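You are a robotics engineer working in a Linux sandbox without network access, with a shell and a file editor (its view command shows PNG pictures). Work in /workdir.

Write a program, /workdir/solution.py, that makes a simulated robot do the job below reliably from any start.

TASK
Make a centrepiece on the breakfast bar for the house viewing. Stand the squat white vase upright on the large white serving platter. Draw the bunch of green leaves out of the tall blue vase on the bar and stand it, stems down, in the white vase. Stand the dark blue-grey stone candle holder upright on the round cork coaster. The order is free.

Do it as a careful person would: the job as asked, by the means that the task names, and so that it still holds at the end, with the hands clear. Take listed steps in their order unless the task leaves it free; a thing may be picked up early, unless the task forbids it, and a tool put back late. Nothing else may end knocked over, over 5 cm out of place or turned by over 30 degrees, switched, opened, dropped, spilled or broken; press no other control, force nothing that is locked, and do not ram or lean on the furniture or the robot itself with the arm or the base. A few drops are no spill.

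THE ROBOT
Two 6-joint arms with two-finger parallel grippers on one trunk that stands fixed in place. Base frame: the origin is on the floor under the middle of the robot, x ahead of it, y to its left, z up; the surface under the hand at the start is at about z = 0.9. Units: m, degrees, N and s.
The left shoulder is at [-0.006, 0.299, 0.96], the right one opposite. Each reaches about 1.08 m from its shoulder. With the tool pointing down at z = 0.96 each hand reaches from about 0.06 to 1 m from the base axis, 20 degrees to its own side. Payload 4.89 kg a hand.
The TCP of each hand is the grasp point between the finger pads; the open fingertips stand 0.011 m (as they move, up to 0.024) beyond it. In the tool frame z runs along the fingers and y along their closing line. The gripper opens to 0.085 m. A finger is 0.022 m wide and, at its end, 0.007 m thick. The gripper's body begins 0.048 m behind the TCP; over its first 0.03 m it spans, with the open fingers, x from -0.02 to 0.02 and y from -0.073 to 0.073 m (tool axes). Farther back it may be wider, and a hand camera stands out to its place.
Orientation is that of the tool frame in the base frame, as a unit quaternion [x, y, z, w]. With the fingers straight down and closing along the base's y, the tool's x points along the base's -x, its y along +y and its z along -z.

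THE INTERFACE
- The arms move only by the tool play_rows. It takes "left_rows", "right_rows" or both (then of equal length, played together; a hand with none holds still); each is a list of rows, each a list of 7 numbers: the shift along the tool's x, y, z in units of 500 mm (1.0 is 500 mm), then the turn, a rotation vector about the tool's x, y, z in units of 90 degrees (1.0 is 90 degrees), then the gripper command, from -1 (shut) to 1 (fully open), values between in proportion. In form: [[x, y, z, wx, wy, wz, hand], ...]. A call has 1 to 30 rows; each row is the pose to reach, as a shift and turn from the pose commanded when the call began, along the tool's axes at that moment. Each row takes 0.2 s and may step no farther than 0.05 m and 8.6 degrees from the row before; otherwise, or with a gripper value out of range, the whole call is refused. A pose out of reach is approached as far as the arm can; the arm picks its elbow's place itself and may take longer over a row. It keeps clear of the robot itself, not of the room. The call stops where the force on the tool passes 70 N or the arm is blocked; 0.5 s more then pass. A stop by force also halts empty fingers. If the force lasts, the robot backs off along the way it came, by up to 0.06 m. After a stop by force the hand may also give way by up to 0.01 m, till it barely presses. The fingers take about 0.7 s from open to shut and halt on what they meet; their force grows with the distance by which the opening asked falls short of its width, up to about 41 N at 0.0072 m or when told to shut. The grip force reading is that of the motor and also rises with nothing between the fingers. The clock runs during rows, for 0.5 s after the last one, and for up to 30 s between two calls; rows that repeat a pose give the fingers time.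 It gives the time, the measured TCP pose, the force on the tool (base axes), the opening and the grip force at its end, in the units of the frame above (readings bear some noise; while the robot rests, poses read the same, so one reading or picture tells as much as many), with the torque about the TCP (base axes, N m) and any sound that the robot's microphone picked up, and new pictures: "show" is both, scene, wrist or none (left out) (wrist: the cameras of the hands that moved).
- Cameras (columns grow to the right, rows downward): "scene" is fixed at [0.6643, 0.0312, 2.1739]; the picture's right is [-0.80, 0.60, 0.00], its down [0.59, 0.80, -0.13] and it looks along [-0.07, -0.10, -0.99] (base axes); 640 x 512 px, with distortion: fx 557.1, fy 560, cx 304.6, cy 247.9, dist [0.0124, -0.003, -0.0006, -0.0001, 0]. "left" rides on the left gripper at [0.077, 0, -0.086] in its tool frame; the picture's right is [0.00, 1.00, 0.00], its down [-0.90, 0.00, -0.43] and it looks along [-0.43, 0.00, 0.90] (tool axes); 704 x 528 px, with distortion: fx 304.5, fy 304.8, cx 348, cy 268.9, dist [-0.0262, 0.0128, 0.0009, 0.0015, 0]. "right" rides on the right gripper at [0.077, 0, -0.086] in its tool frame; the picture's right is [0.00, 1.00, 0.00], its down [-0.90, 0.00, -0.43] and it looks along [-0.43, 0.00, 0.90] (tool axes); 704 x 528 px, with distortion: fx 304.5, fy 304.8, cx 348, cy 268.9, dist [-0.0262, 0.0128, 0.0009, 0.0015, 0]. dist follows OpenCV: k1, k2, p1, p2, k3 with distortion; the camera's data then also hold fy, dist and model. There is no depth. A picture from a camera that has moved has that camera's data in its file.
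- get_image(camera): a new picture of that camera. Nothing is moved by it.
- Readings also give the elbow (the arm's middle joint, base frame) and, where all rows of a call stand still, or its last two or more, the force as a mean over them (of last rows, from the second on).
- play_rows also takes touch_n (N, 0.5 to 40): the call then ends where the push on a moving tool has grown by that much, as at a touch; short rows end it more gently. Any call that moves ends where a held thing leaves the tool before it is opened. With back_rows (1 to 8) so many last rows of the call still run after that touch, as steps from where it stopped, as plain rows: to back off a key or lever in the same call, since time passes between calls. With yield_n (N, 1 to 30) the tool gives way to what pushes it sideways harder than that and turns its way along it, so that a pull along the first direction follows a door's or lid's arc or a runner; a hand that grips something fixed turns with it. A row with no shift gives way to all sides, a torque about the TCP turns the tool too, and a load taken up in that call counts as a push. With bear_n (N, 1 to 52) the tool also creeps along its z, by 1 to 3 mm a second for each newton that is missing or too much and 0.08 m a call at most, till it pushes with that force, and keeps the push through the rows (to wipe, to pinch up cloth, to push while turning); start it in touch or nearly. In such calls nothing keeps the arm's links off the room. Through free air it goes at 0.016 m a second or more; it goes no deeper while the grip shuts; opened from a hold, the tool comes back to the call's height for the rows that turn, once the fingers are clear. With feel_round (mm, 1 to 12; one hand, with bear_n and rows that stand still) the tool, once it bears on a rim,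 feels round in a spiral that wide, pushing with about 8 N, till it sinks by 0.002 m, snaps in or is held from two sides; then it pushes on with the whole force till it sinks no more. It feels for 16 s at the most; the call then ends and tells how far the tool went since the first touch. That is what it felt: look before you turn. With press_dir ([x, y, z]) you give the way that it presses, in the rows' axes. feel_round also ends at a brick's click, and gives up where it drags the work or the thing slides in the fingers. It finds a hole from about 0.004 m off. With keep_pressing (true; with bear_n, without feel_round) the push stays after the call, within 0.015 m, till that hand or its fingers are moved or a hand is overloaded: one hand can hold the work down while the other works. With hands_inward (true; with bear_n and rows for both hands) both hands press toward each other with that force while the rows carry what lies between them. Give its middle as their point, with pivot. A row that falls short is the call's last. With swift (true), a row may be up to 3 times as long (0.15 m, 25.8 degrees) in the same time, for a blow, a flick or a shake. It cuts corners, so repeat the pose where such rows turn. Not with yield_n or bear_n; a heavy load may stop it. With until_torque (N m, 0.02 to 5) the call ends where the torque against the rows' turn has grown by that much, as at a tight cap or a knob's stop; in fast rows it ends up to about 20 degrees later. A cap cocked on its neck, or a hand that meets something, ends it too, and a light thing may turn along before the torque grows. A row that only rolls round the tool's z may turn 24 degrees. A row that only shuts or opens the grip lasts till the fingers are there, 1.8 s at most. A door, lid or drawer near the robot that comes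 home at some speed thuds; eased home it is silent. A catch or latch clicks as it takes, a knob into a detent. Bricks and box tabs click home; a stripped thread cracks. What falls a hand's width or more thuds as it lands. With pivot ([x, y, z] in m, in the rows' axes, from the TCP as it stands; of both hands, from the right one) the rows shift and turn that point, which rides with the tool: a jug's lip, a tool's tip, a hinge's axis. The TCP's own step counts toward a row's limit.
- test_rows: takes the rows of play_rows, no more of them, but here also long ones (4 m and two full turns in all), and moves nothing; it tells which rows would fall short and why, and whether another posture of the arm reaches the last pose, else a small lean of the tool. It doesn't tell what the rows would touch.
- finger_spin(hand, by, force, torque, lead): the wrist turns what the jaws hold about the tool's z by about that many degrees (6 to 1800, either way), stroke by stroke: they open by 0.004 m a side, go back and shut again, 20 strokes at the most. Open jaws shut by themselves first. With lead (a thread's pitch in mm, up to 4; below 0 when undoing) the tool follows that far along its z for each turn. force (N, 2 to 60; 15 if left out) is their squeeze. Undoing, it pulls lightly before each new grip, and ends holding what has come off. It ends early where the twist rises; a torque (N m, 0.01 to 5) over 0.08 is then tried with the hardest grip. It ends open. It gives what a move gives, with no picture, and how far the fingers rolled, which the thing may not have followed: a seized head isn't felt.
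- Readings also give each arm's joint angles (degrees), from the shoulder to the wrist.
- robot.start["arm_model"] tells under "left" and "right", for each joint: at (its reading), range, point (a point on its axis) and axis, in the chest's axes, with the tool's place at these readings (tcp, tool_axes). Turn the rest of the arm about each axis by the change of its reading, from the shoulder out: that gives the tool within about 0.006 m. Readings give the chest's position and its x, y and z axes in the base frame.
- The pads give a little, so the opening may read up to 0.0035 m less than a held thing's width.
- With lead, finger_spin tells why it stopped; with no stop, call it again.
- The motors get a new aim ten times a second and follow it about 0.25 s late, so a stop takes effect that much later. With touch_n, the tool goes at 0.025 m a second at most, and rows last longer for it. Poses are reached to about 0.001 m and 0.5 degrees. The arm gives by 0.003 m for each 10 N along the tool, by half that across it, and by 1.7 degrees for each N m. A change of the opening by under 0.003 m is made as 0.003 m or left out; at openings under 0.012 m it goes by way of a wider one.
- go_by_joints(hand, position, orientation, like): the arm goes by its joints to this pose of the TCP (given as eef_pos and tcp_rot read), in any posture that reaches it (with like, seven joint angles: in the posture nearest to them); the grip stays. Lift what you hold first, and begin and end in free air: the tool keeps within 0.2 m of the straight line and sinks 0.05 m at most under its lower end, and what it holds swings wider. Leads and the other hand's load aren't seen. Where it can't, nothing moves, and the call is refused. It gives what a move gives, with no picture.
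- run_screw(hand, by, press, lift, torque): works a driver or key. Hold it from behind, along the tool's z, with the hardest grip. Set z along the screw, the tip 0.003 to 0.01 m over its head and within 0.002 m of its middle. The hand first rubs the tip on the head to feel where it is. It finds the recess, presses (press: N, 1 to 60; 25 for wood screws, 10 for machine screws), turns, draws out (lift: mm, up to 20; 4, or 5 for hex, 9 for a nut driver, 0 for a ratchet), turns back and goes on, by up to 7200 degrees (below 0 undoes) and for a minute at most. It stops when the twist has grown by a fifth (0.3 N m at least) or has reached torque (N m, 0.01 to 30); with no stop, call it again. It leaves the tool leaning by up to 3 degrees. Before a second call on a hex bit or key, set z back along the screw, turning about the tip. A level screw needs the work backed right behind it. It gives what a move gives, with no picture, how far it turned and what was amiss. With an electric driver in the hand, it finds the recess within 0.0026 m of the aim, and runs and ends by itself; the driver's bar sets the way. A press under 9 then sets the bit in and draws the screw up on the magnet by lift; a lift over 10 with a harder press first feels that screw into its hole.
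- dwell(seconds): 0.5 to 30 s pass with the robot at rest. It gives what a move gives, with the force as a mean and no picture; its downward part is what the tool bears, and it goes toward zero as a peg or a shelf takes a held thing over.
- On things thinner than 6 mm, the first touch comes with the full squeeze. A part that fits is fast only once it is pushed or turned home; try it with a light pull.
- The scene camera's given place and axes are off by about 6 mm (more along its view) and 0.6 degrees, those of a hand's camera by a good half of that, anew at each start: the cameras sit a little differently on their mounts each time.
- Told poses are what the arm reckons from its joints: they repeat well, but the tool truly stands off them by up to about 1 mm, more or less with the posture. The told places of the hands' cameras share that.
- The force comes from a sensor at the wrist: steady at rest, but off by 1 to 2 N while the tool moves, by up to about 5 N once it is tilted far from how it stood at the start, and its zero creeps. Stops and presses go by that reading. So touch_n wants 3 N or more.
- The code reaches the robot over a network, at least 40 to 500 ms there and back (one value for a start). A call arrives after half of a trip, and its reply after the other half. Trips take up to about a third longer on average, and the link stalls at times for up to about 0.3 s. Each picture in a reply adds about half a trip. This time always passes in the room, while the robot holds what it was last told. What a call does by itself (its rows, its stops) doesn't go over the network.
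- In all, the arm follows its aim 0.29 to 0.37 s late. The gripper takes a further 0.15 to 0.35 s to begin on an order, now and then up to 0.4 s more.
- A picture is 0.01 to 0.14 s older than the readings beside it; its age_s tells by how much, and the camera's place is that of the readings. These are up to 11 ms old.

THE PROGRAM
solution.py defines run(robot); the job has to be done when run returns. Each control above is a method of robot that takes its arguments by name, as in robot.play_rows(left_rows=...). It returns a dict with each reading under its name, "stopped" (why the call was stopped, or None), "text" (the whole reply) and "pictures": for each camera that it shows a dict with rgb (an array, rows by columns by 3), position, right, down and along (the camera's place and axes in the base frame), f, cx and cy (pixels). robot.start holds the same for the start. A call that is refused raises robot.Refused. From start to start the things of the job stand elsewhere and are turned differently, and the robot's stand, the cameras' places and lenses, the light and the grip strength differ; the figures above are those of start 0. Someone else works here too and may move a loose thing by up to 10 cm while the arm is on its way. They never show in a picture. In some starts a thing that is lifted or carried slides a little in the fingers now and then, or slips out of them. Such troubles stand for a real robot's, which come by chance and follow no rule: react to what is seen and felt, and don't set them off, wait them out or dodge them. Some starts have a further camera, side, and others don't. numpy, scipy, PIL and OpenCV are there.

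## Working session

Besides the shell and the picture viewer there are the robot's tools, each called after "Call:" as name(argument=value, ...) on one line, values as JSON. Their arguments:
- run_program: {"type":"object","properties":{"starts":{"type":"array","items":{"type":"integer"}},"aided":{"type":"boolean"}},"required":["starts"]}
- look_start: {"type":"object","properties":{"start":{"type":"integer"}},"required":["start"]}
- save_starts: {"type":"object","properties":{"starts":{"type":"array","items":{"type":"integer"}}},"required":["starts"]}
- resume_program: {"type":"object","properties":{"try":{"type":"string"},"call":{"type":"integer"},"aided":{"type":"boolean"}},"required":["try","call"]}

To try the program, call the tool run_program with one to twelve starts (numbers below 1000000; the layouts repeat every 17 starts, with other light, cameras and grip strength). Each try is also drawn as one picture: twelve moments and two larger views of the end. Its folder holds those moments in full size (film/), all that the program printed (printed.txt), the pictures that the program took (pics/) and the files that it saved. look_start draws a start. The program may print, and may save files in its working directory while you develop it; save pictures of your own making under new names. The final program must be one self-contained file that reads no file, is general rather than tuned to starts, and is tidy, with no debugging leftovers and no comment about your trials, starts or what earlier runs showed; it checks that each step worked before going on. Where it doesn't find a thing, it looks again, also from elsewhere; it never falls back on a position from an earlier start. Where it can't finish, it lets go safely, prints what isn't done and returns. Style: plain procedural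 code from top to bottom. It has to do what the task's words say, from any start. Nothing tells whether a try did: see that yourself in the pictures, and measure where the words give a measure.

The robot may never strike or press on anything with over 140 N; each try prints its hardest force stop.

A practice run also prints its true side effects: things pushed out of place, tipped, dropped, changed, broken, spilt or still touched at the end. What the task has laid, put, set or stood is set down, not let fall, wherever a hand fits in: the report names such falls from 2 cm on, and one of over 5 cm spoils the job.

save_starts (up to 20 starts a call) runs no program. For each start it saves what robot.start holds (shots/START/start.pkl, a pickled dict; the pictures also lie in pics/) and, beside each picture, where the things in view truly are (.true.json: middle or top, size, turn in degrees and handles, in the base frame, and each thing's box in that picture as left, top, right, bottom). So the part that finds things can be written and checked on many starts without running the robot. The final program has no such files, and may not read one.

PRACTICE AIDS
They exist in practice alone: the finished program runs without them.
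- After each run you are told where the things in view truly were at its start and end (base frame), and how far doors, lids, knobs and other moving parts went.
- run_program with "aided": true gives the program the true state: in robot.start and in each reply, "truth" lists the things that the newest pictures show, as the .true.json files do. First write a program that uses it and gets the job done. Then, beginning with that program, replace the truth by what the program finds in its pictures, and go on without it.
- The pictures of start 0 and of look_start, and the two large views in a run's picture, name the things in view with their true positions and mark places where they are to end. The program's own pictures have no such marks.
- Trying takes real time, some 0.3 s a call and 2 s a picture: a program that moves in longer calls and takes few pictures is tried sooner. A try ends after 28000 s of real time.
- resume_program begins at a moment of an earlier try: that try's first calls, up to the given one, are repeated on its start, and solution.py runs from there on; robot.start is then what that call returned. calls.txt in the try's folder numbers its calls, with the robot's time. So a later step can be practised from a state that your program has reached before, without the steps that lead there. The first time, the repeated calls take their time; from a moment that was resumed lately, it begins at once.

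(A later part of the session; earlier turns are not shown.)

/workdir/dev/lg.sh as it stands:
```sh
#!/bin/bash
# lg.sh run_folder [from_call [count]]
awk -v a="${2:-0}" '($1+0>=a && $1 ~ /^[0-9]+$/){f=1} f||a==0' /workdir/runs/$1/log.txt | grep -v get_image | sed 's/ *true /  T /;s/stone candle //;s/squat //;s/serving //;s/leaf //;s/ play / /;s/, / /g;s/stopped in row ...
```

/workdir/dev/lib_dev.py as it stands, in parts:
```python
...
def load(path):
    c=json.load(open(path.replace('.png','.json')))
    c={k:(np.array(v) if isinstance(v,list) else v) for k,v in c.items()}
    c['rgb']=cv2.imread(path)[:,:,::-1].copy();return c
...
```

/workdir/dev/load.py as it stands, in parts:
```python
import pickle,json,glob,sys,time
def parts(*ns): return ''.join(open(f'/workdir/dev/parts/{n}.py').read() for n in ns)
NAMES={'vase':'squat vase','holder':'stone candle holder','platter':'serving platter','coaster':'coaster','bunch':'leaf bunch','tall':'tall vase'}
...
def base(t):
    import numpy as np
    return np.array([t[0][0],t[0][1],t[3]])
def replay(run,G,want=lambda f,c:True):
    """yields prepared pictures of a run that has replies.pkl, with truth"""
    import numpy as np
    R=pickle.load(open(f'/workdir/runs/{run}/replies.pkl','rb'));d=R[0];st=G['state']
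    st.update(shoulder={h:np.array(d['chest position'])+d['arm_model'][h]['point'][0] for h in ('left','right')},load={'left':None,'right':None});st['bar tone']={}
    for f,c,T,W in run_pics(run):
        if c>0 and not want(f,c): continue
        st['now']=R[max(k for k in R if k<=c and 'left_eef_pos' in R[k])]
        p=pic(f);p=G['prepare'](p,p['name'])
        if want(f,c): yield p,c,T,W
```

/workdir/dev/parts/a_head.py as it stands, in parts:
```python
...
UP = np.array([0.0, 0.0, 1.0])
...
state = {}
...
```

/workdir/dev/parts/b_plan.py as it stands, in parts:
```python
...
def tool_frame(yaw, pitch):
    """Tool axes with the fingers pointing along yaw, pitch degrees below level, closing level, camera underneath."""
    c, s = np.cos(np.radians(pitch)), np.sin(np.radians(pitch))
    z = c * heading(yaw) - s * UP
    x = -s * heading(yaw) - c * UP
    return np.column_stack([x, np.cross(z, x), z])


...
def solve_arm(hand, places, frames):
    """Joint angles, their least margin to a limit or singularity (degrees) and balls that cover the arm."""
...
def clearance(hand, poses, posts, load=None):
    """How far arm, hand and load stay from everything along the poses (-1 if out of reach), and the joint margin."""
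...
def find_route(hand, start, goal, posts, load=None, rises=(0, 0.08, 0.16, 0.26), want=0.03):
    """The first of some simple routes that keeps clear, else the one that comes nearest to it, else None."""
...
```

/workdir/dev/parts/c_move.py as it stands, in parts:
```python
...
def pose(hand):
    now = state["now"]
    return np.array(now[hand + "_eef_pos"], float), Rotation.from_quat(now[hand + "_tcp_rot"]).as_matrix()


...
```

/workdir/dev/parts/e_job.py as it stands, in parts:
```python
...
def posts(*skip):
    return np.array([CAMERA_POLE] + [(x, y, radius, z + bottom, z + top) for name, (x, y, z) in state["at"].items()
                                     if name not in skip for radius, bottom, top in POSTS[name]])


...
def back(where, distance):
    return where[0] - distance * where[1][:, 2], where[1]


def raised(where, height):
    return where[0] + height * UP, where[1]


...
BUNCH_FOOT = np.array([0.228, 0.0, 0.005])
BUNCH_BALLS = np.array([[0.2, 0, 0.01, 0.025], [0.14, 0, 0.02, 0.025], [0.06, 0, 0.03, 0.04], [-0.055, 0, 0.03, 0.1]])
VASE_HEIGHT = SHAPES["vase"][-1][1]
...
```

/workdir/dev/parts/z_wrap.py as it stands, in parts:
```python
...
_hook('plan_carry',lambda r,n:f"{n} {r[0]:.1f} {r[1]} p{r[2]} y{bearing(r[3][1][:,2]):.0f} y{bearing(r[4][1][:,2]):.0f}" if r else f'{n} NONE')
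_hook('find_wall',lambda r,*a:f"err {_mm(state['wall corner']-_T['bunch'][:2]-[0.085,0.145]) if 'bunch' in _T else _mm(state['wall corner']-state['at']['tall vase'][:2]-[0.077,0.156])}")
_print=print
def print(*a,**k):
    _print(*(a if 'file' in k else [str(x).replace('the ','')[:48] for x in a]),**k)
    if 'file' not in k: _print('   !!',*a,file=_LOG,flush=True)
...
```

Call:
run_program(starts=[10,12,13,16], aided=true)

```text
start 10: the program ran to its end; ended at 325 s after 212 calls; force stops 0; side effects: leaf bunch on the floor; blue vase was pushed out of place; picture: runs/018_start10/film.png
truly, at the start (base frame, m): stone candle holder middle [0.684, -0.222, 0.962], turned -68.0 degrees; coaster middle [0.45, 0.553, 0.903], turned 64.0 degrees; squat vase middle [0.658, 0.044, 0.988], turned -99.0 degrees; serving platter middle [0.375, 0.146, 0.912], turned -100.0 degrees; leaf bunch middle [0.75, -0.27, 1.092], turned -90.0 degrees
truly, at the end (base frame, m): stone candle holder middle [0.455, 0.547, 0.968], turned 31.0 degrees; coaster middle [0.45, 0.553, 0.903], turned 64.0 degrees; squat vase middle [0.377, 0.143, 0.993], turned -98.0 degrees; serving platter middle [0.375, 0.146, 0.912], turned -100.0 degrees; leaf bunch middle [0.58, -0.858, 0.139], turned 75.0 degrees
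truly, parts that move: kettle switch turns from 0 (shut) to 14 (open) degrees: 0 at the start, 0 to 0 on the way, 0 at the end
holder has slipped
test: unmeasured return
fingers did not close round whole bunch
right hand fell short
not found standing on bar: bunch
not found standing on bar: bunch
not found standing on bar: bunch
not found standing on bar: bunch
not found standing on bar: bunch
not found standing on bar: bunch
not found standing on bar: bunch
Not done, or not seen to be done: leaves in whit

start 12: the program ran to its end; ended at 359 s after 173 calls; force stops 6, the hardest at 81 N; side effects: leaf bunch on the floor; picture: runs/018_start12/film.png
truly, at the start (base frame, m): stone candle holder middle [0.684, -0.322, 0.962], turned -68.0 degrees; coaster middle [0.443, 0.483, 0.903], turned -94.0 degrees; squat vase middle [0.768, -0.24, 0.988], turned -90.0 degrees; serving platter middle [0.59, 0.022, 0.912], turned 71.0 degrees; leaf bunch middle [0.75, -0.37, 1.092], turned -90.0 degrees; tealight middle [0.56, 0.24, 0.908], turned -90.0 degrees
truly, at the end (base frame, m): stone candle holder middle [0.441, 0.489, 0.968], turned 12.0 degrees; coaster middle [0.443, 0.483, 0.903], turned -94.0 degrees; squat vase middle [0.582, 0.02, 0.993], turned -91.0 degrees; serving platter middle [0.59, 0.022, 0.912], turned 71.0 degrees; leaf bunch middle [0.386, -0.827, 0.053], turned -78.0 degrees
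truly, parts that move: kettle switch turns from 0 (shut) to 14 (open) degrees: 0 at the start, 0 to 0 on the way, 0 at the end
left hand was stopped: stopped in row 5 (left ha
test: unmeasured return
stem is not to be seen where it should be
bunch was stopped: stopped in row 8 (right hand)
bunch was stopped: stopped in row 9 (right hand)
bunch was stopped: stopped in row 9 (right hand)
bunch was stopped: stopped in row 9 (right hand)
bunch was stopped: stopped in row 9 (right hand)
bunch was stopped: stopped in row 9 (right hand)
bunch has slipped out of fingers
Not done, or not seen to be done: leaves in whit

start 13: the program ran to its end; ended at 454 s after 232 calls; force stops 0; side effects: none; picture: runs/018_start13/film.png
truly, at the start (base frame, m): stone candle holder middle [0.734, -0.272, 0.962], turned -68.0 degrees; coaster middle [0.518, 0.341, 0.903], turned 97.0 degrees; squat vase middle [0.888, -0.084, 0.988], turned -5.0 degrees; serving platter middle [0.448, -0.101, 0.912], turned 23.0 degrees; leaf bunch middle [0.8, -0.32, 1.092], turned -90.0 degrees
truly, at the end (base frame, m): stone candle holder middle [0.517, 0.344, 0.968], turned -42.0 degrees; coaster middle [0.518, 0.341, 0.903], turned 97.0 degrees; squat vase middle [0.445, -0.096, 0.993], turned -4.0 degrees; serving platter middle [0.448, -0.101, 0.912], turned 23.0 degrees; leaf bunch middle [0.913, 0.285, 0.95], turned -20.0 degrees
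holder has moved by 0.083 m
test: unmeasured return
no clear route for bunch
stem does not go into tall vase
fingers did not close round whole bunch
not found standing on bar: bunch
not found standing on bar: bunch
not found standing on bar: bunch
not found standing on bar: bunch
not found standing on bar: bunch
Not done, or not seen to be done: leaves in whit

start 16: the program ran to its end; ended at 354 s after 233 calls; force stops 0; side effects: none; picture: runs/018_start16/film.png
truly, at the start (base frame, m): stone candle holder middle [0.684, -0.322, 0.962], turned -68.0 degrees; coaster middle [0.46, 0.44, 0.903], turned -151.0 degrees; squat vase middle [0.779, -0.162, 0.988], turned -173.0 degrees; serving platter middle [0.454, 0.01, 0.912], turned -96.0 degrees; leaf bunch middle [0.75, -0.37, 1.092], turned -90.0 degrees; white vase top [0.779, -0.162, 0.906], turned -173.0 degrees; tealight middle [0.56, 0.24, 0.908], turned -90.0 degrees
truly, at the end (base frame, m): stone candle holder middle [0.455, 0.443, 0.968], turned 13.0 degrees; coaster middle [0.46, 0.44, 0.903], turned -151.0 degrees; squat vase middle [0.456, 0.003, 0.993], turned -172.0 degrees; serving platter middle [0.454, 0.01, 0.912], turned -96.0 degrees; leaf bunch middle [0.519, 0.207, 0.956], turned 40.0 degrees
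truly, parts that move: kettle switch turns from 0 (shut) to 14 (open) degrees: 0 at the start, 0 to 0 on the way, 0 at the end
test: unmeasured return
fingers did not close round whole bunch
not found standing on bar: bunch
not found standing on bar: bunch
not found standing on bar: bunch
not found standing on bar: bunch
not found standing on bar: bunch
not found standing on bar: bunch
not found standing on bar: bunch
not found standing on bar: bunch
Not done, or not seen to be done: leaves in whit
```

```bash
cd /workdir; for s in 16 10; do echo == $s; W=120 dev/lg.sh 018_start$s 0 600 | grep -v "# locate [vhpc]\|# map" | grep -A62 -m1 "test: unmeasured"; done
```

```text
== 16
   !! test: unmeasured return
88 137.4 left 2 [0.4198 0.38 1.3801] F [-0.7 0.3 1.6] w 0.0852 0.0   
89 138.3 right 1 [0.6576 -0.3847 1.4197] F [-1.4 -1.4 -0.6] w 0.0669 23.1   
  T bunch [0.683 -0.369 1.378] -92.0 4 1.186
90 139.3 right 1 [0.6576 -0.3846 1.4193] F [-1.5 -1.5 -0.5] w 0.0669 23.1   
91 142.5 right 9 [0.7481 -0.3772 1.379] F [-2.3 -1.3 -0.4] w 0.0588 20.4   
  T bunch [0.786 -0.366 1.351] -91.0 12 1.154
92 152.8 right 28 [0.7486 -0.3777 1.1495] F [0.0 -1.0 1.6] w 0.0585 24.5  touch STOP touch
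  T bunch [0.788 -0.366 1.124] -91.0 13 0.927
  T tall vase [0.733 -0.376 1.02] -90.0 12 0.897
93 154.3 right 2 [0.7487 -0.3777 1.1494] F [-1.0 -0.6 0.1] w 0.0852 0.1   
  T bunch [0.789 -0.367 1.112] -87.0 13 0.914
  T tall vase [0.732 -0.376 1.02] -90.0 13 0.897
94 156.5 right 7 [0.6288 -0.3867 1.1493] F [-1.3 -1.3 0.3] w 0.0852 0.0   
96 157.9 left 2 [0.4198 0.3801 1.3801] F [-0.7 1.1 2.1] w 0.0852 0.0   
97 161.0 right 12 [0.4193 -0.3796 1.3804] F [0.4 0.0 -0.3] w 0.0852 0.1   
   # locate tall vase [738 -375 900] err [6 1] q 0.36 [0.12 -0.16 0.08 0.24]
101 172.2 right 13 [0.5483 -0.3761 1.14] F [-2.0 -1.7 0.4] w 0.0852 0.2   
   # locate tall vase [738 -375 900] err [6 1] q 0.19 [-0.16 0.06 0.13]
105 175.1 right 6 [0.6477 -0.3743 1.1399] F [-2.4 -0.6 0.3] w 0.0852 0.1   
106 178.1 right 8 [0.6956 -0.3757 1.1398] F [-1.4 -2.0 0.6] w 0.0852 0.2  touch STOP touch
  T bunch [0.789 -0.372 1.106] -87.0 16 0.896
  T tall vase [0.731 -0.375 1.021] -89.0 13 0.897
107 180.2 right 2 [0.6952 -0.3756 1.1408] F [-1.7 -3.1 3.5] w 0.0105 24.8   
  T bunch [0.783 -0.343 1.107] -78.0 11 0.904
  T tall vase [0.731 -0.351 1.022] -81.0 18 0.893
108 181.2 right 1 [0.6953 -0.3756 1.1408] F [-1.6 -2.9 3.4] w 0.0105 24.7   
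  T bunch [0.783 -0.343 1.107] -78.0 12 0.904
   !! the fingers did not close round the whole bunch
109 182.7 right 2 [0.6952 -0.3756 1.1399] F [-1.7 -2.3 0.3] w 0.0213 0.5   
  T bunch [0.781 -0.35 1.105] -86.0 9 0.907
  T tall vase [0.732 -0.354 1.022] -81.0 17 0.893
110 184.4 right 5 [0.695 -0.3758 1.1694] F [-2.7 -1.5 -1.3] w 0.0213 0.2   
  T bunch [0.789 -0.388 1.139] -84.0 45 0.929
  T tall vase [0.74 -0.382 1.02] -81.0 12 0.897
111 186.6 right 2 [0.6949 -0.3757 1.1703] F [-1.8 -1.6 0.3] w 0.0852 0.0   heard: thud thud
  T vase [0.456 0.004 0.993] -172.0 0 0.905
  T bunch [0.572 0.177 0.966] 10.0 76 0.83
  T tall vase [0.762 -0.373 1.013] -81.0 0 0.9
112 188.7 right 7 [0.5749 -0.3756 1.17] F [-0.8 -2.0 0.2] w 0.0852 0.0   
  T vase [0.456 0.003 0.993] -172.0 0 0.905
  T bunch [0.519 0.207 0.956] 40.0 74 0.806
114 190.1 left 2 [0.4198 0.38 1.3801] F [-0.8 0.7 1.6] w 0.0852 0.0   
115 193.4 right 13 [0.4195 -0.3805 1.3795] F [0.2 0.4 -0.4] w 0.0852 0.0   
   # locate tall vase [757 -377 900] err [-5 -4] q 0.72 [-0.01 0.28 0.36 0.36]
119 203.3 left 6 [0.3797 0.2404 1.3597] F [-0.1 -0.4 0.7] w 0.0852 0.0   
120 205.2 right 6 [0.38 -0.2393 1.3605] F [0.3 0.4 -0.4] w 0.0852 0.0   
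124 208.6 left 8 [0.4207 0.2997 1.4207] F [-0.6 2.0 1.5] w 0.0852 0.1   
125 210.9 right 8 [0.4201 -0.3007 1.4195] F [0.1 0.3 -0.6] w 0.0852 0.1   
   !! not found standing on the bar: bunch
129 213.7 left 5 [0.4196 0.3801 1.3792] F [-0.7 0.7 1.3] w 0.0852 0.0   
130 215.4 right 5 [0.4199 -0.3796 1.3809] F [0.6 0.5 -0.4] w 0.0852 0.0   
   # locate tall vase [758 -374 900] err [-4 -1] q 0.72 [0.17 0.36 0.36]
134 224.0 left 6 [0.3797 0.2403 1.36] F [-0.5 -0.3 0.8] w 0.0852 0.1   
135 225.9 right 6 [0.3793 -0.2408 1.3592] F [0.6 -0.1 -0.5] w 0.0852 0.0   
139 229.3 left 8 [0.421 0.3001 1.4199] F [-1.0 1.8 1.4] w 0.0852 0.1   
140 231.7 right 8 [0.4206 -0.2995 1.4198] F [0.5 0.3 -0.6] w 0.0852 0.0   
   !! not found standing on the bar: bunch
144 234.4 left 5 [0.4194 0.3799 1.3802] F [-0.6 0.3 1.5] w 0.0852 0.0   
145 236.2 right 5 [0.4199 -0.3805 1.3794] F [0.8 1.0 -0.8] w 0.0852 0.0   
   # locate tall vase [756 -377 900] err [-6 -4] q 0.69 [0.27 0.34 0.35]
149 244.2 left 6 [0.3789 0.24 1.3605] F [-0.1 0.4 0.7] w 0.0852 0.1   
150 246.1 right 6 [0.3796 -0.2396 1.3614] F [0.4 -0.3 0.1] w 0.0852 0.0   
== 10
   !! test: unmeasured return
85 135.8 left 2 [0.42 0.3799 1.3803] F [0.9 -0.8 0.7] w 0.0851 0.0   
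  T bunch [0.68 -0.278 1.382] -91.0 5 1.191
86 136.7 right 1 [0.6555 -0.2908 1.4197] F [6.8 9.0 -5.1] w 0.0608 38.9   
87 137.7 right 1 [0.6555 -0.2909 1.4183] F [6.7 9.2 -5.0] w 0.0608 39.4   
  T bunch [0.681 -0.278 1.381] -91.0 4 1.19
88 140.9 right 9 [0.747 -0.2857 1.3792] F [6.0 9.0 -4.9] w 0.0589 40.1   
  T bunch [0.783 -0.276 1.35] -91.0 10 1.152
89 151.2 right 28 [0.7463 -0.285 1.1508] F [7.5 9.3 -2.4] w 0.0585 38.9  touch STOP touch
  T bunch [0.785 -0.275 1.124] -92.0 13 0.928
  T tall vase [0.732 -0.282 1.021] -90.0 13 0.899
90 152.8 right 2 [0.7462 -0.2851 1.1509] F [6.3 8.8 -4.2] w 0.0847 0.1   
  T bunch [0.79 -0.262 1.121] -87.0 16 0.911
  T tall vase [0.734 -0.281 1.02] -90.0 12 0.899
91 154.9 right 7 [0.6263 -0.2938 1.1514] F [7.0 8.9 -4.3] w 0.0847 0.0   
93 156.4 left 2 [0.42 0.3799 1.3803] F [0.8 -0.6 0.9] w 0.0851 0.0   
94 159.5 right 12 [0.4202 -0.3794 1.3812] F [0.7 2.0 -1.0] w 0.0847 0.0   
   # locate tall vase [737 -284 900] err [3 -3] q 0.44 [0.17 -0.04 0.06 0.26]
98 170.7 right 13 [0.5468 -0.2835 1.1397] F [6.6 8.8 -4.4] w 0.0847 0.1   
   # locate tall vase [738 -285 900] err [4 -4] q 0.22 [-0.05 0.05 0.17]
102 173.5 right 7 [0.6479 -0.2864 1.1397] F [6.3 8.9 -4.5] w 0.0847 0.0   
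103 177.6 right 8 [0.7267 -0.2849 1.1398] F [4.7 8.7 -4.0] w 0.0851 0.2  touch 
  T bunch [0.79 -0.259 1.11] -87.0 16 0.9
  T tall vase [0.731 -0.277 1.021] -100.0 13 0.897
104 180.4 right 2 [0.7256 -0.2844 1.1438] F [3.5 8.8 7.1] w 0.0243 40.9   
  T bunch [0.787 -0.282 1.117] -88.0 12 0.92
  T tall vase [0.735 -0.268 1.021] -102.0 14 0.895
105 181.3 right 1 [0.7256 -0.2844 1.1438] F [3.6 8.8 6.9] w 0.0243 40.9   
   !! the fingers did not close round the whole bunch
106 185.3 right 2 [0.7231 -0.2849 1.1472] F [6.4 8.6 -4.6] w 0.0851 0.1   heard: thud thud
  T bunch [0.547 -0.866 0.129] 74.0 130 -0.051
  T tall vase [0.747 -0.296 1.013] -130.0 0 0.9
107 187.4 right 7 [0.6074 -0.285 1.1398] F [7.0 8.8 -4.4] w 0.0851 0.0   
  T bunch [0.58 -0.858 0.139] 75.0 141 -0.065
  T tall vase [0.746 -0.296 1.013] -130.0 0 0.9
   !! the right hand fell short
108 188.6 left 2 [0.4197 0.3803 1.3802] F [1.0 -0.4 0.4] w 0.0851 0.0   
109 192.0 right 13 [0.4195 -0.3791 1.3805] F [0.8 1.9 -0.9] w 0.0851 0.1   
   # locate tall vase [744 -302 900] err [-2 -6] q 0.73 [0.23 0.37 0.36]
113 199.4 left 6 [0.3804 0.24 1.3594] F [0.3 -0.2 1.0] w 0.0851 0.1   
114 201.3 right 6 [0.3798 -0.24 1.3597] F [0.4 0.3 -0.1] w 0.0851 0.0   
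118 204.5 left 8 [0.4196 0.2992 1.4209] F [0.9 -0.9 0.3] w 0.0851 0.0   
119 206.8 right 8 [0.4195 -0.3002 1.4201] F [2.0 3.4 -1.9] w 0.0851 0.0   
   !! not found standing on the bar: bunch
123 209.4 left 5 [0.4198 0.3804 1.3795] F [0.7 -0.8 0.9] w 0.0851 0.0   
124 211.2 right 5 [0.4205 -0.3799 1.3808] F [1.1 1.6 -0.6] w 0.0851 0.0   
   # locate tall vase [744 -306 900] err [-2 -10] q 0.74 [0.29 0.39 0.35]
128 219.3 left 6 [0.3798 0.2406 1.3599] F [0.1 -0.4 0.4] w 0.0851 0.0   
129 221.3 right 6 [0.3803 -0.2402 1.3592] F [0.3 0.2 -0.1] w 0.0851 0.1   
133 224.5 left 8 [0.42 0.2997 1.42] F [0.9 -1.0 0.7] w 0.0851 0.0   
134 226.9 right 8 [0.4206 -0.3002 1.4199] F [2.2 3.4 -1.3] w 0.0851 0.0   
   !! not found standing on the bar: bunch
138 229.5 left 5 [0.4196 0.3796 1.38] F [0.5 -0.8 -0.4] w 0.0851 0.0   
139 231.2 right 5 [0.4201 -0.3795 1.3796] F [1.2 1.4 -0.6] w 0.0851 0.1   
   # locate tall vase [749 -302 900] err [3 -6] q 0.72 [0.22 0.37 0.35]
143 239.0 left 6 [0.3788 0.2407 1.3593] F [0.3 -0.7 -0.1] w 0.0851 0.0   
144 241.0 right 6 [0.3797 -0.2405 1.3597] F [1.0 0.5 0.0] w 0.0851 0.1   
148 244.2 left 8 [0.4204 0.3001 1.4201] F [0.6 -0.4 0.5] w 0.0851 0.0   
149 246.5 right 8 [0.4202 -0.3 1.4205] F [1.7 3.7 -1.8] w 0.0851 0.1   
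   !! not found standing on the bar: bunch
153 249.1 left 5 [0.4205 0.3801 1.3799] F [0.1 -0.3 0.3] w 0.0851 0.1   
154 250.9 right 5 [0.4196 -0.3799 1.3802] F [1.3 2.3 -0.3] w 0.0851 0.0   
   # locate tall vase [749 -303 900] err [3 -7] q 0.75 [0.23 0.39 0.36]
```

```bash
cd /workdir; for s in 12 13; do echo == $s; W=120 dev/lg.sh 018_start$s 0 600 | grep -v "# locate [vhpc]\|# map" | grep -A52 -m1 "test: unmeasured"; done
```

```text
== 12
   !! test: unmeasured return
107 209.6 left 2 [0.4197 0.38 1.3804] F [0.7 0.0 -1.1] w 0.0851 0.0   
  T bunch [0.678 -0.373 1.374] -93.0 7 1.178
108 210.8 right 1 [0.6538 -0.387 1.4192] F [1.0 -0.4 -1.5] w 0.0691 28.8   
  T bunch [0.677 -0.373 1.374] -93.0 7 1.178
109 211.9 right 1 [0.6538 -0.3875 1.4202] F [1.1 0.1 -1.8] w 0.0691 28.5   
  T bunch [0.677 -0.373 1.375] -93.0 7 1.179
110 214.7 right 9 [0.747 -0.3808 1.3805] F [-8.1 -0.7 -2.1] w 0.0589 30.3   
  T bunch [0.788 -0.371 1.354] -93.0 14 1.155
111 218.4 right 28 [0.7471 -0.3803 1.3206] F [-4.9 -0.1 -2.0] w 0.0583 29.4  touch STOP touch
  T bunch [0.788 -0.371 1.294] -93.0 14 1.097
112 220.6 right 6 [0.7485 -0.3809 1.3792] F [-12.8 -0.4 -5.8] w 0.0583 29.6   
  T bunch [0.789 -0.37 1.353] -92.0 13 1.155
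113 222.2 right 3 [0.7575 -0.3813 1.3804] F [-29.3 -7.1 -6.4] w 0.0583 28.7   
  T bunch [0.79 -0.369 1.355] -87.0 13 1.158
114 223.6 right 28 [0.7575 -0.3809 1.3798] F [-5.9 0.1 -3.0] w 0.0583 28.2  touch STOP touch
  T bunch [0.79 -0.368 1.354] -87.0 13 1.157
115 224.9 right 2 [0.7576 -0.3803 1.3801] F [-21.4 -4.8 -5.3] w 0.0583 28.4   
116 226.7 right 4 [0.743 -0.3806 1.3777] F [1.2 -0.3 -1.1] w 0.0583 27.8   
  T bunch [0.775 -0.369 1.351] -88.0 12 1.155
117 237.1 right 27 [0.7353 -0.3818 1.152] F [1.3 -0.4 0.5] w 0.0583 27.9  touch STOP touch
  T bunch [0.767 -0.369 1.126] -87.0 12 0.929
  T tall vase [0.723 -0.387 1.021] -90.0 17 0.896
118 239.1 right 2 [0.7343 -0.3818 1.152] F [0.5 -0.1 -1.8] w 0.0851 0.1   
  T bunch [0.784 -0.302 1.141] -30.0 47 0.957
  T tall vase [0.762 -0.376 1.015] -90.0 3 0.899
119 241.4 right 7 [0.6154 -0.3917 1.1524] F [0.9 -0.4 -0.8] w 0.0851 0.1   
  T bunch [0.732 -0.283 1.135] -8.0 56 0.936
  T tall vase [0.758 -0.38 1.013] -90.0 0 0.9
121 243.3 left 2 [0.4198 0.3799 1.3804] F [1.1 -0.1 -0.5] w 0.0851 0.0   
122 246.7 right 12 [0.42 -0.3809 1.381] F [0.3 0.1 -0.7] w 0.0851 0.2   
   # locate tall vase [763 -379 900] err [5 1] q 0.57 [0.17 -0.29 0.23 0.33]
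126 259.1 right 13 [0.5721 -0.3796 1.1393] F [0.8 -0.5 -0.5] w 0.0851 0.1   
   # locate tall vase [768 -378 900] err [10 2] q 0.44 [-0.28 0.23 0.21]
130 263.2 right 7 [0.6777 -0.3783 1.1393] F [0.6 -0.3 -0.7] w 0.0851 0.0   
131 265.9 right 8 [0.7108 -0.3781 1.1395] F [0.0 0.7 -0.9] w 0.0851 0.3  touch STOP touch
  T bunch [0.751 -0.287 1.133] -17.0 52 0.932
  T tall vase [0.759 -0.381 1.013] -91.0 0 0.9
132 268.4 right 2 [0.7082 -0.3774 1.1403] F [-7.9 1.9 -0.3] w 0.0688 30.6   
  T bunch [0.769 -0.294 1.138] -25.0 54 0.945
  T tall vase [0.761 -0.383 1.015] -91.0 2 0.899
133 269.6 right 1 [0.7082 -0.3774 1.1404] F [-7.6 2.0 -0.5] w 0.0688 30.3   
134 272.5 right 5 [0.7075 -0.379 1.1901] F [-10.3 -0.1 -4.1] w 0.0661 30.4   
  T bunch [0.776 -0.297 1.189] -28.0 55 0.998
  T tall vase [0.759 -0.38 1.013] -91.0 0 0.9
135 275.3 right 9 [0.7067 -0.3774 1.3107] F [0.9 -0.5 -1.4] w 0.0612 28.9   
  T bunch [0.789 -0.299 1.313] -33.0 56 1.127
136 277.9 right 8 [0.6889 -0.3767 1.4198] F [1.2 -0.2 -1.3] w 0.0608 28.2   
  T bunch [0.771 -0.298 1.421] -34.0 55 1.235
137 280.0 right 6 [0.6284 -0.3778 1.4206] F [1.4 -0.8 -1.4] w 0.0608 27.9   
  T bunch [0.711 -0.299 1.421] -34.0 55 1.234
138 283.0 right 10 [0.6011 -0.1808 1.405] F [1.2 -0.8 -1.9] w 0.0608 28.1   
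  T bunch [0.676 -0.095 1.406] -29.0 55 1.22
== 13
   !! test: unmeasured return
96 183.7 left 2 [0.4198 0.3797 1.3804] F [-0.6 -0.4 0.1] w 0.0853 0.1   
97 184.9 right 1 [0.7044 -0.3366 1.4188] F [-1.9 1.3 0.6] w 0.0695 16.8   
98 186.1 right 1 [0.7032 -0.3376 1.4198] F [-2.3 1.6 0.9] w 0.0695 16.4   
  T bunch [0.725 -0.326 1.373] -93.0 8 1.179
99 189.6 right 9 [0.7893 -0.3309 1.3787] F [-5.4 1.7 0.2] w 0.068 17.8   
  T bunch [0.82 -0.317 1.339] -92.0 4 1.147
100 200.6 right 28 [0.7896 -0.3322 1.1403] F [-4.5 1.2 3.7] w 0.0651 16.4  touch STOP touch
  T bunch [0.822 -0.318 1.103] -92.0 5 0.909
  T tall vase [0.813 -0.329 1.015] -90.0 2 0.899
101 202.4 right 2 [0.7898 -0.3321 1.1399] F [-3.7 0.7 1.4] w 0.0853 0.1   
  T bunch [0.81 -0.317 1.099] -87.0 4 0.909
  T tall vase [0.81 -0.329 1.014] -90.0 1 0.899
102 204.8 right 7 [0.6699 -0.3405 1.1401] F [-1.8 1.6 1.4] w 0.0853 0.0   
  T bunch [0.8 -0.319 1.092] -91.0 10 0.891
  T tall vase [0.808 -0.331 1.013] -90.0 0 0.9
104 206.7 left 2 [0.4198 0.3797 1.3804] F [-0.5 0.1 0.1] w 0.0853 0.1   
105 210.1 right 12 [0.4199 -0.3804 1.3803] F [0.4 0.2 0.1] w 0.0853 0.0   
   # locate tall vase [809 -330 900] err [1 1] q 0.71 [0.23 -0.09 0.4 0.31]
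109 223.5 right 13 [0.6183 -0.331 1.1388] F [-2.4 1.2 1.1] w 0.0853 0.1   
   # locate tall vase [810 -329 900] err [2 2] q 0.65 [-0.08 0.4 0.25]
113 227.7 right 7 [0.7198 -0.3289 1.1397] F [-2.7 1.5 1.3] w 0.0853 0.0   
114 231.6 right 8 [0.788 -0.3295 1.1408] F [-3.8 2.2 1.6] w 0.0853 0.0  touch STOP touch
  T bunch [0.804 -0.32 1.094] -94.0 8 0.894
  T tall vase [0.809 -0.331 1.013] -90.0 0 0.9
115 234.2 right 2 [0.7867 -0.3298 1.1404] F [-7.6 1.1 1.5] w 0.0668 19.1   
  T bunch [0.815 -0.316 1.101] -95.0 4 0.91
  T tall vase [0.811 -0.329 1.014] -90.0 2 0.899
116 235.3 right 1 [0.7868 -0.3298 1.1404] F [-7.5 0.8 1.6] w 0.0668 20.0   
  T bunch [0.816 -0.316 1.101] -95.0 4 0.91
  T tall vase [0.811 -0.329 1.014] -91.0 2 0.899
117 237.3 right 5 [0.7878 -0.3297 1.19] F [-3.2 1.3 0.5] w 0.0664 19.1   
  T bunch [0.818 -0.316 1.151] -95.0 5 0.958
  T tall vase [0.808 -0.33 1.013] -91.0 0 0.9
118 240.1 right 9 [0.7821 -0.3299 1.3116] F [-2.6 1.5 0.5] w 0.0664 18.3   
  T bunch [0.811 -0.316 1.272] -95.0 4 1.081
119 242.7 right 8 [0.7668 -0.3302 1.4198] F [-2.4 1.8 0.6] w 0.0664 18.0   
  T bunch [0.796 -0.316 1.38] -95.0 4 1.189
120 244.6 right 5 [0.7062 -0.3292 1.4193] F [-2.0 1.5 0.8] w 0.0664 18.0   
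  T bunch [0.735 -0.315 1.38] -95.0 4 1.189
   !! no clear route for the bunch
121 246.0 left 2 [0.4198 0.3796 1.3804] F [-0.6 -0.3 0.5] w 0.0853 0.0   
122 247.1 right 1 [0.7064 -0.33 1.4201] F [-2.8 1.8 0.6] w 0.0664 18.3   
  T bunch [0.735 -0.316 1.381] -95.0 4 1.189
123 248.3 right 1 [0.7074 -0.3302 1.4198] F [-2.9 1.5 0.4] w 0.0659 18.0   
  T bunch [0.736 -0.316 1.38] -95.0 4 1.189
124 251.0 right 9 [0.7895 -0.3289 1.3789] F [-3.5 1.3 1.2] w 0.0659 17.2   
  T bunch [0.822 -0.315 1.342] -95.0 6 1.146
125 254.0 right 28 [0.7889 -0.3285 1.3403] F [-2.3 1.5 0.8] w 0.0592 19.5  touch STOP touch
  T bunch [0.823 -0.318 1.311] -97.0 7 1.114
126 255.9 right 5 [0.7909 -0.3297 1.38] F [-2.7 1.8 0.6] w 0.0592 19.7   
  T bunch [0.826 -0.32 1.351] -97.0 8 1.154
127 257.4 right 3 [0.8009 -0.33 1.3789] F [-15.2 -0.1 -2.4] w 0.058 19.3   
```

```bash
cd /workdir; cat > dev/t32.py <<'E'
import sys,os; sys.path.insert(0,'/workdir/dev')
from load import *
exec(parts('a_head','b_plan','c_move','d_see','e_job'))
run,call=sys.argv[1],int(sys.argv[2])
A=list(replay(run,globals(),lambda f,c:c<=call and c>call-14));T=A[-1][2]
R=pickle.load(open(f'runs/{run}/replies.pkl','rb'));state['now']=R[call]
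at=state['at']={k:base(v) for k,v in T.items()};at['tall vase']=at.pop('tall');del at['bunch'];state['wall corner']=at['tall vase'][:2]+[0.07,0.156];state['load']['right']=BUNCH_BALLS;state['foot']=BUNCH_FOOT
hand='right';print(clearance(hand,[pose(hand)],posts(),BUNCH_BALLS),solve_arm(hand,*[x[None] for x in pose(hand)])[0].round())
for yaw in range(-40, 121, 10):
    frame = tool_frame(yaw, 0)
    hover = state["at"]["vase"] + (VASE_HEIGHT + 0.05) * UP - frame @ state["foot"], frame
    down = raised(hover, -VASE_HEIGHT - 0.04)[0], tool_frame(yaw, -12)
    g=clearance(hand, [hover, down, back(down, 0.12)], posts("vase"))
    t=time.time();r=find_route(hand,pose(hand),raised(hover,0.03),posts(),BUNCH_BALLS) if g[0]>0 else None
    print(yaw,np.round(g,3),np.round(clearance(hand,[raised(hover,0.03)],posts(),BUNCH_BALLS),3),np.round(clearance(hand,[pose(hand),raised(hover,0.03)],posts(),BUNCH_BALLS),3),r is not None,solve_arm(hand,*[x[None] for x in hover])[0].round(),round(time.time()-t,1))
E
python3 dev/t32.py 018_start13 120
```

```text
(np.float64(0.042111646014300036), np.float64(41.78785299654772)) [[ -6.   1.  99. 190.  84.  -0.]]
-40 [-1. -1.] [-1. -1.] [-1. -1.] False [[  53.   17.   60.  -14.  177. -180.]] 0.0
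-30 [-1. -1.] [-1. -1.] [-1. -1.] False [[ 53.  12.  96. 197. 173.  -0.]] 0.0
-20 [-1. -1.] [-0.026  3.413] [-0.026  3.413] False [[ 52.   6. 103. 198. 162.  -0.]] 0.0
-10 [-1. -1.] [ 0.    16.043] [ 0.    16.043] False [[ 49.  -0. 109. 199. 149.  -0.]] 0.0
0 [-1. -1.] [ 0.031 30.435] [ 0.031 30.435] False [[ 45.  -6. 115. 198. 135.  -0.]] 0.0
10 [-1. -1.] [ 0.066 34.238] [ 0.042 34.144] False [[ 38. -12. 119. 197. 118.  -0.]] 0.0
20 [-1. -1.] [ 0.083 30.675] [ 0.042 30.675] False [[ 29. -17. 123. 196.  99.  -0.]] 0.0
30 [-1. -1.] [ 0.083 28.426] [ 0.042 28.426] False [[ 19. -21. 125. 194.  79.  -0.]] 0.0
40 [-1. -1.] [ 0.083 27.647] [ 0.042 27.647] False [[  9. -22. 126. 194.  59.  -0.]] 0.0
50 [-1. -1.] [ 0.083 26.199] [ 0.042 26.199] False [[  0. -21. 125. 194.  40.  -0.]] 0.0
60 [-1. -1.] [ 0.083 10.649] [ 0.042 10.649] False [[ -5. -17. 123. 196.  25.  -0.]] 0.0
70 [-1. -1.] [-1. -1.] [-1. -1.] False [[ -8. -12. 119. 197.  12.  -0.]] 0.0
80 [-1. -1.] [-1. -1.] [-1. -1.] False [[ -9.  -6. 115. 198.   1.  -0.]] 0.0
90 [-1. -1.] [-1. -1.] [-1. -1.] False [[  -9.   -2.   81.  -11.    9. -180.]] 0.0
100 [-1. -1.] [-1. -1.] [-1. -1.] False [[  -7.    4.   75.  -11.   17. -180.]] 0.0
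110 [-1. -1.] [-1. -1.] [-1. -1.] False [[  -5.   10.   68.  -12.   25. -180.]] 0.0
120 [-1. -1.] [-1. -1.] [-1. -1.] False [[  -3.   17.   60.  -14.   33. -180.]] 0.0
```

```bash
cd /workdir; cat >> dev/t32.py <<'E'
for yaw in range(-20,71,10):
  for pitch in (0,-12):
    frame = tool_frame(yaw, 0)
    hover = state["at"]["vase"] + (VASE_HEIGHT + 0.05) * UP - frame @ state["foot"], frame
    down = raised(hover, -VASE_HEIGHT - 0.04)[0], tool_frame(yaw, pitch)
    print(yaw,pitch,*[(solve_arm(hand,*[x[None] for x in w])[0][0].round().astype(int).tolist(),np.round(clearance(hand,[w],posts('vase')),3).tolist()) for w in (down,back(down,0.08),back(down,0.12))])
d=pickle.load(open('shots/0/start.pkl','rb'));print(d['arm_model']['right']['range'])
E
python3 dev/t32.py 018_start13 120 | tail -21
```

```text
-20 0 ([52, 24, 118, 231, 162, 0], [-0.026, 3.413]) ([62, 24, 117, 231, 172, 0], [-1.0, -1.0]) ([68, 25, 115, 230, 178, 0], [-1.0, -1.0])
-20 -12 ([51, 33, 110, 265, 158, -31], [-0.035, 4.911]) ([61, 35, 104, 283, 165, -54], [-1.0, -1.0]) ([67, 34, 99, -62, 168, -74], [-1.0, -1.0])
-10 0 ([49, 19, 125, 234, 149, 0], [0.0, 16.043]) ([60, 19, 126, 235, 160, 0], [-0.024, 4.705]) ([66, 19, 126, 235, 166, 0], [-1.0, -1.0])
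-10 -12 ([48, 28, 120, 260, 146, -19], [-0.013, 9.681]) ([59, 30, 119, 270, 156, -29], [-1.0, -1.0]) ([65, 31, 117, 278, 161, -38], [-1.0, -1.0])
0 0 ([45, 15, 132, 237, 135, 0], [0.031, 18.377]) ([56, 12, 135, 238, 146, 0], [0.007, 14.661]) ([62, 12, 136, 238, 152, 0], [-0.007, 12.57])
0 -12 ([44, 25, 128, 259, 133, -11], [0.015, 10.619]) ([55, 26, 131, 267, 143, -16], [-0.004, 2.753]) ([61, 27, 132, 272, 149, -21], [-1.0, -1.0])
10 0 ([38, 11, 138, 239, 118, 0], [0.066, 12.357]) ([48, 6, 144, 240, 128, 0], [0.046, 5.881]) ([54, 4, 146, 240, 134, 0], [0.033, 3.751])
10 -12 ([38, 22, 135, 260, 117, -6], [0.03, 9.914]) ([47, 22, 142, 268, 126, -9], [0.03, 1.782]) ([53, 22, 144, 272, 131, -11], [-1.0, -1.0])
20 0 ([29, 7, 143, 240, 99, 0], [0.093, 7.43]) ([34, -1, 152, 241, 104, 0], [-1.0, -1.0]) ([37, -6, 156, 240, 107, 0], [-1.0, -1.0])
20 -12 ([29, 19, 140, 262, 99, -2], [0.045, 8.484]) ([33, 18, 151, 271, 103, -3], [-1.0, -1.0]) ([36, 20, 155, 277, 106, -3], [-1.0, -1.0])
30 0 ([19, 4, 146, 240, 79, 0], [0.085, 4.113]) ([13, -9, 158, 239, 73, 0], [-1.0, -1.0]) ([5, -22, 165, 232, 65, 0], [-1.0, -1.0])
30 -12 ([19, 17, 144, 263, 79, 2], [0.045, 6.282]) ([14, 16, 157, 276, 74, 3], [-1.0, -1.0]) ([7, 19, 165, -73, 68, 5], [-1.0, -1.0])
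40 0 ([9, 3, 147, 240, 59, 0], [0.081, 2.918]) ([-9, -13, 161, 238, 41, 0], [-1.0, -1.0]) ([-39, -46, 169, 213, 11, 0], [-1.0, -1.0])
40 -12 ([9, 17, 144, 265, 60, 7], [0.045, 4.856]) ([-7, 15, 158, 281, 45, 12], [-1.0, -1.0]) ([-28, 14, 166, -61, 25, 27], [-1.0, -1.0])
50 0 ([0, 4, 146, 240, 40, 0], [0.09, 4.075]) ([-22, -9, 158, 239, 18, 0], [-1.0, -1.0]) ([-44, -48, 138, 1, 4, -180], [-1.0, -1.0])
50 -12 ([1, 17, 142, 268, 43, 13], [0.047, 2.359]) ([-19, 14, 152, -72, 24, 29], [-1.0, -1.0]) ([-38, -3, 150, -40, 12, 82], [-1.0, -1.0])
60 0 ([-5, 7, 143, 240, 25, 0], [0.093, 7.361]) ([-26, -1, 152, 241, 4, 0], [-1.0, -1.0]) ([-40, -34, 134, 10, 10, -180], [-1.0, -1.0])
60 -12 ([-4, 19, 137, 272, 28, 23], [-1.0, -1.0]) ([-24, 12, 139, -55, 13, 63], [-1.0, -1.0]) ([-37, -6, 139, -18, 14, 121], [-1.0, -1.0])
70 0 ([-8, 11, 138, 239, 12, 0], [-1.0, -1.0]) ([-26, -18, 126, 18, 6, -180], [-1.0, -1.0]) ([-36, -21, 128, 17, 16, -180], [-1.0, -1.0])
70 -12 ([-7, 21, 128, 283, 17, 42], [-1.0, -1.0]) ([-24, 7, 127, -27, 13, 109], [-1.0, -1.0]) ([-34, -2, 130, -4, 18, 139], [0.085, 4.081])
[[-170.0, 170.0], [-95.0, 112.0], [0.0, 0.0], [2.0, 164.0], [-66.0, 273.0], [-170.0, 170.0], [-175.0, 175.0]]
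```

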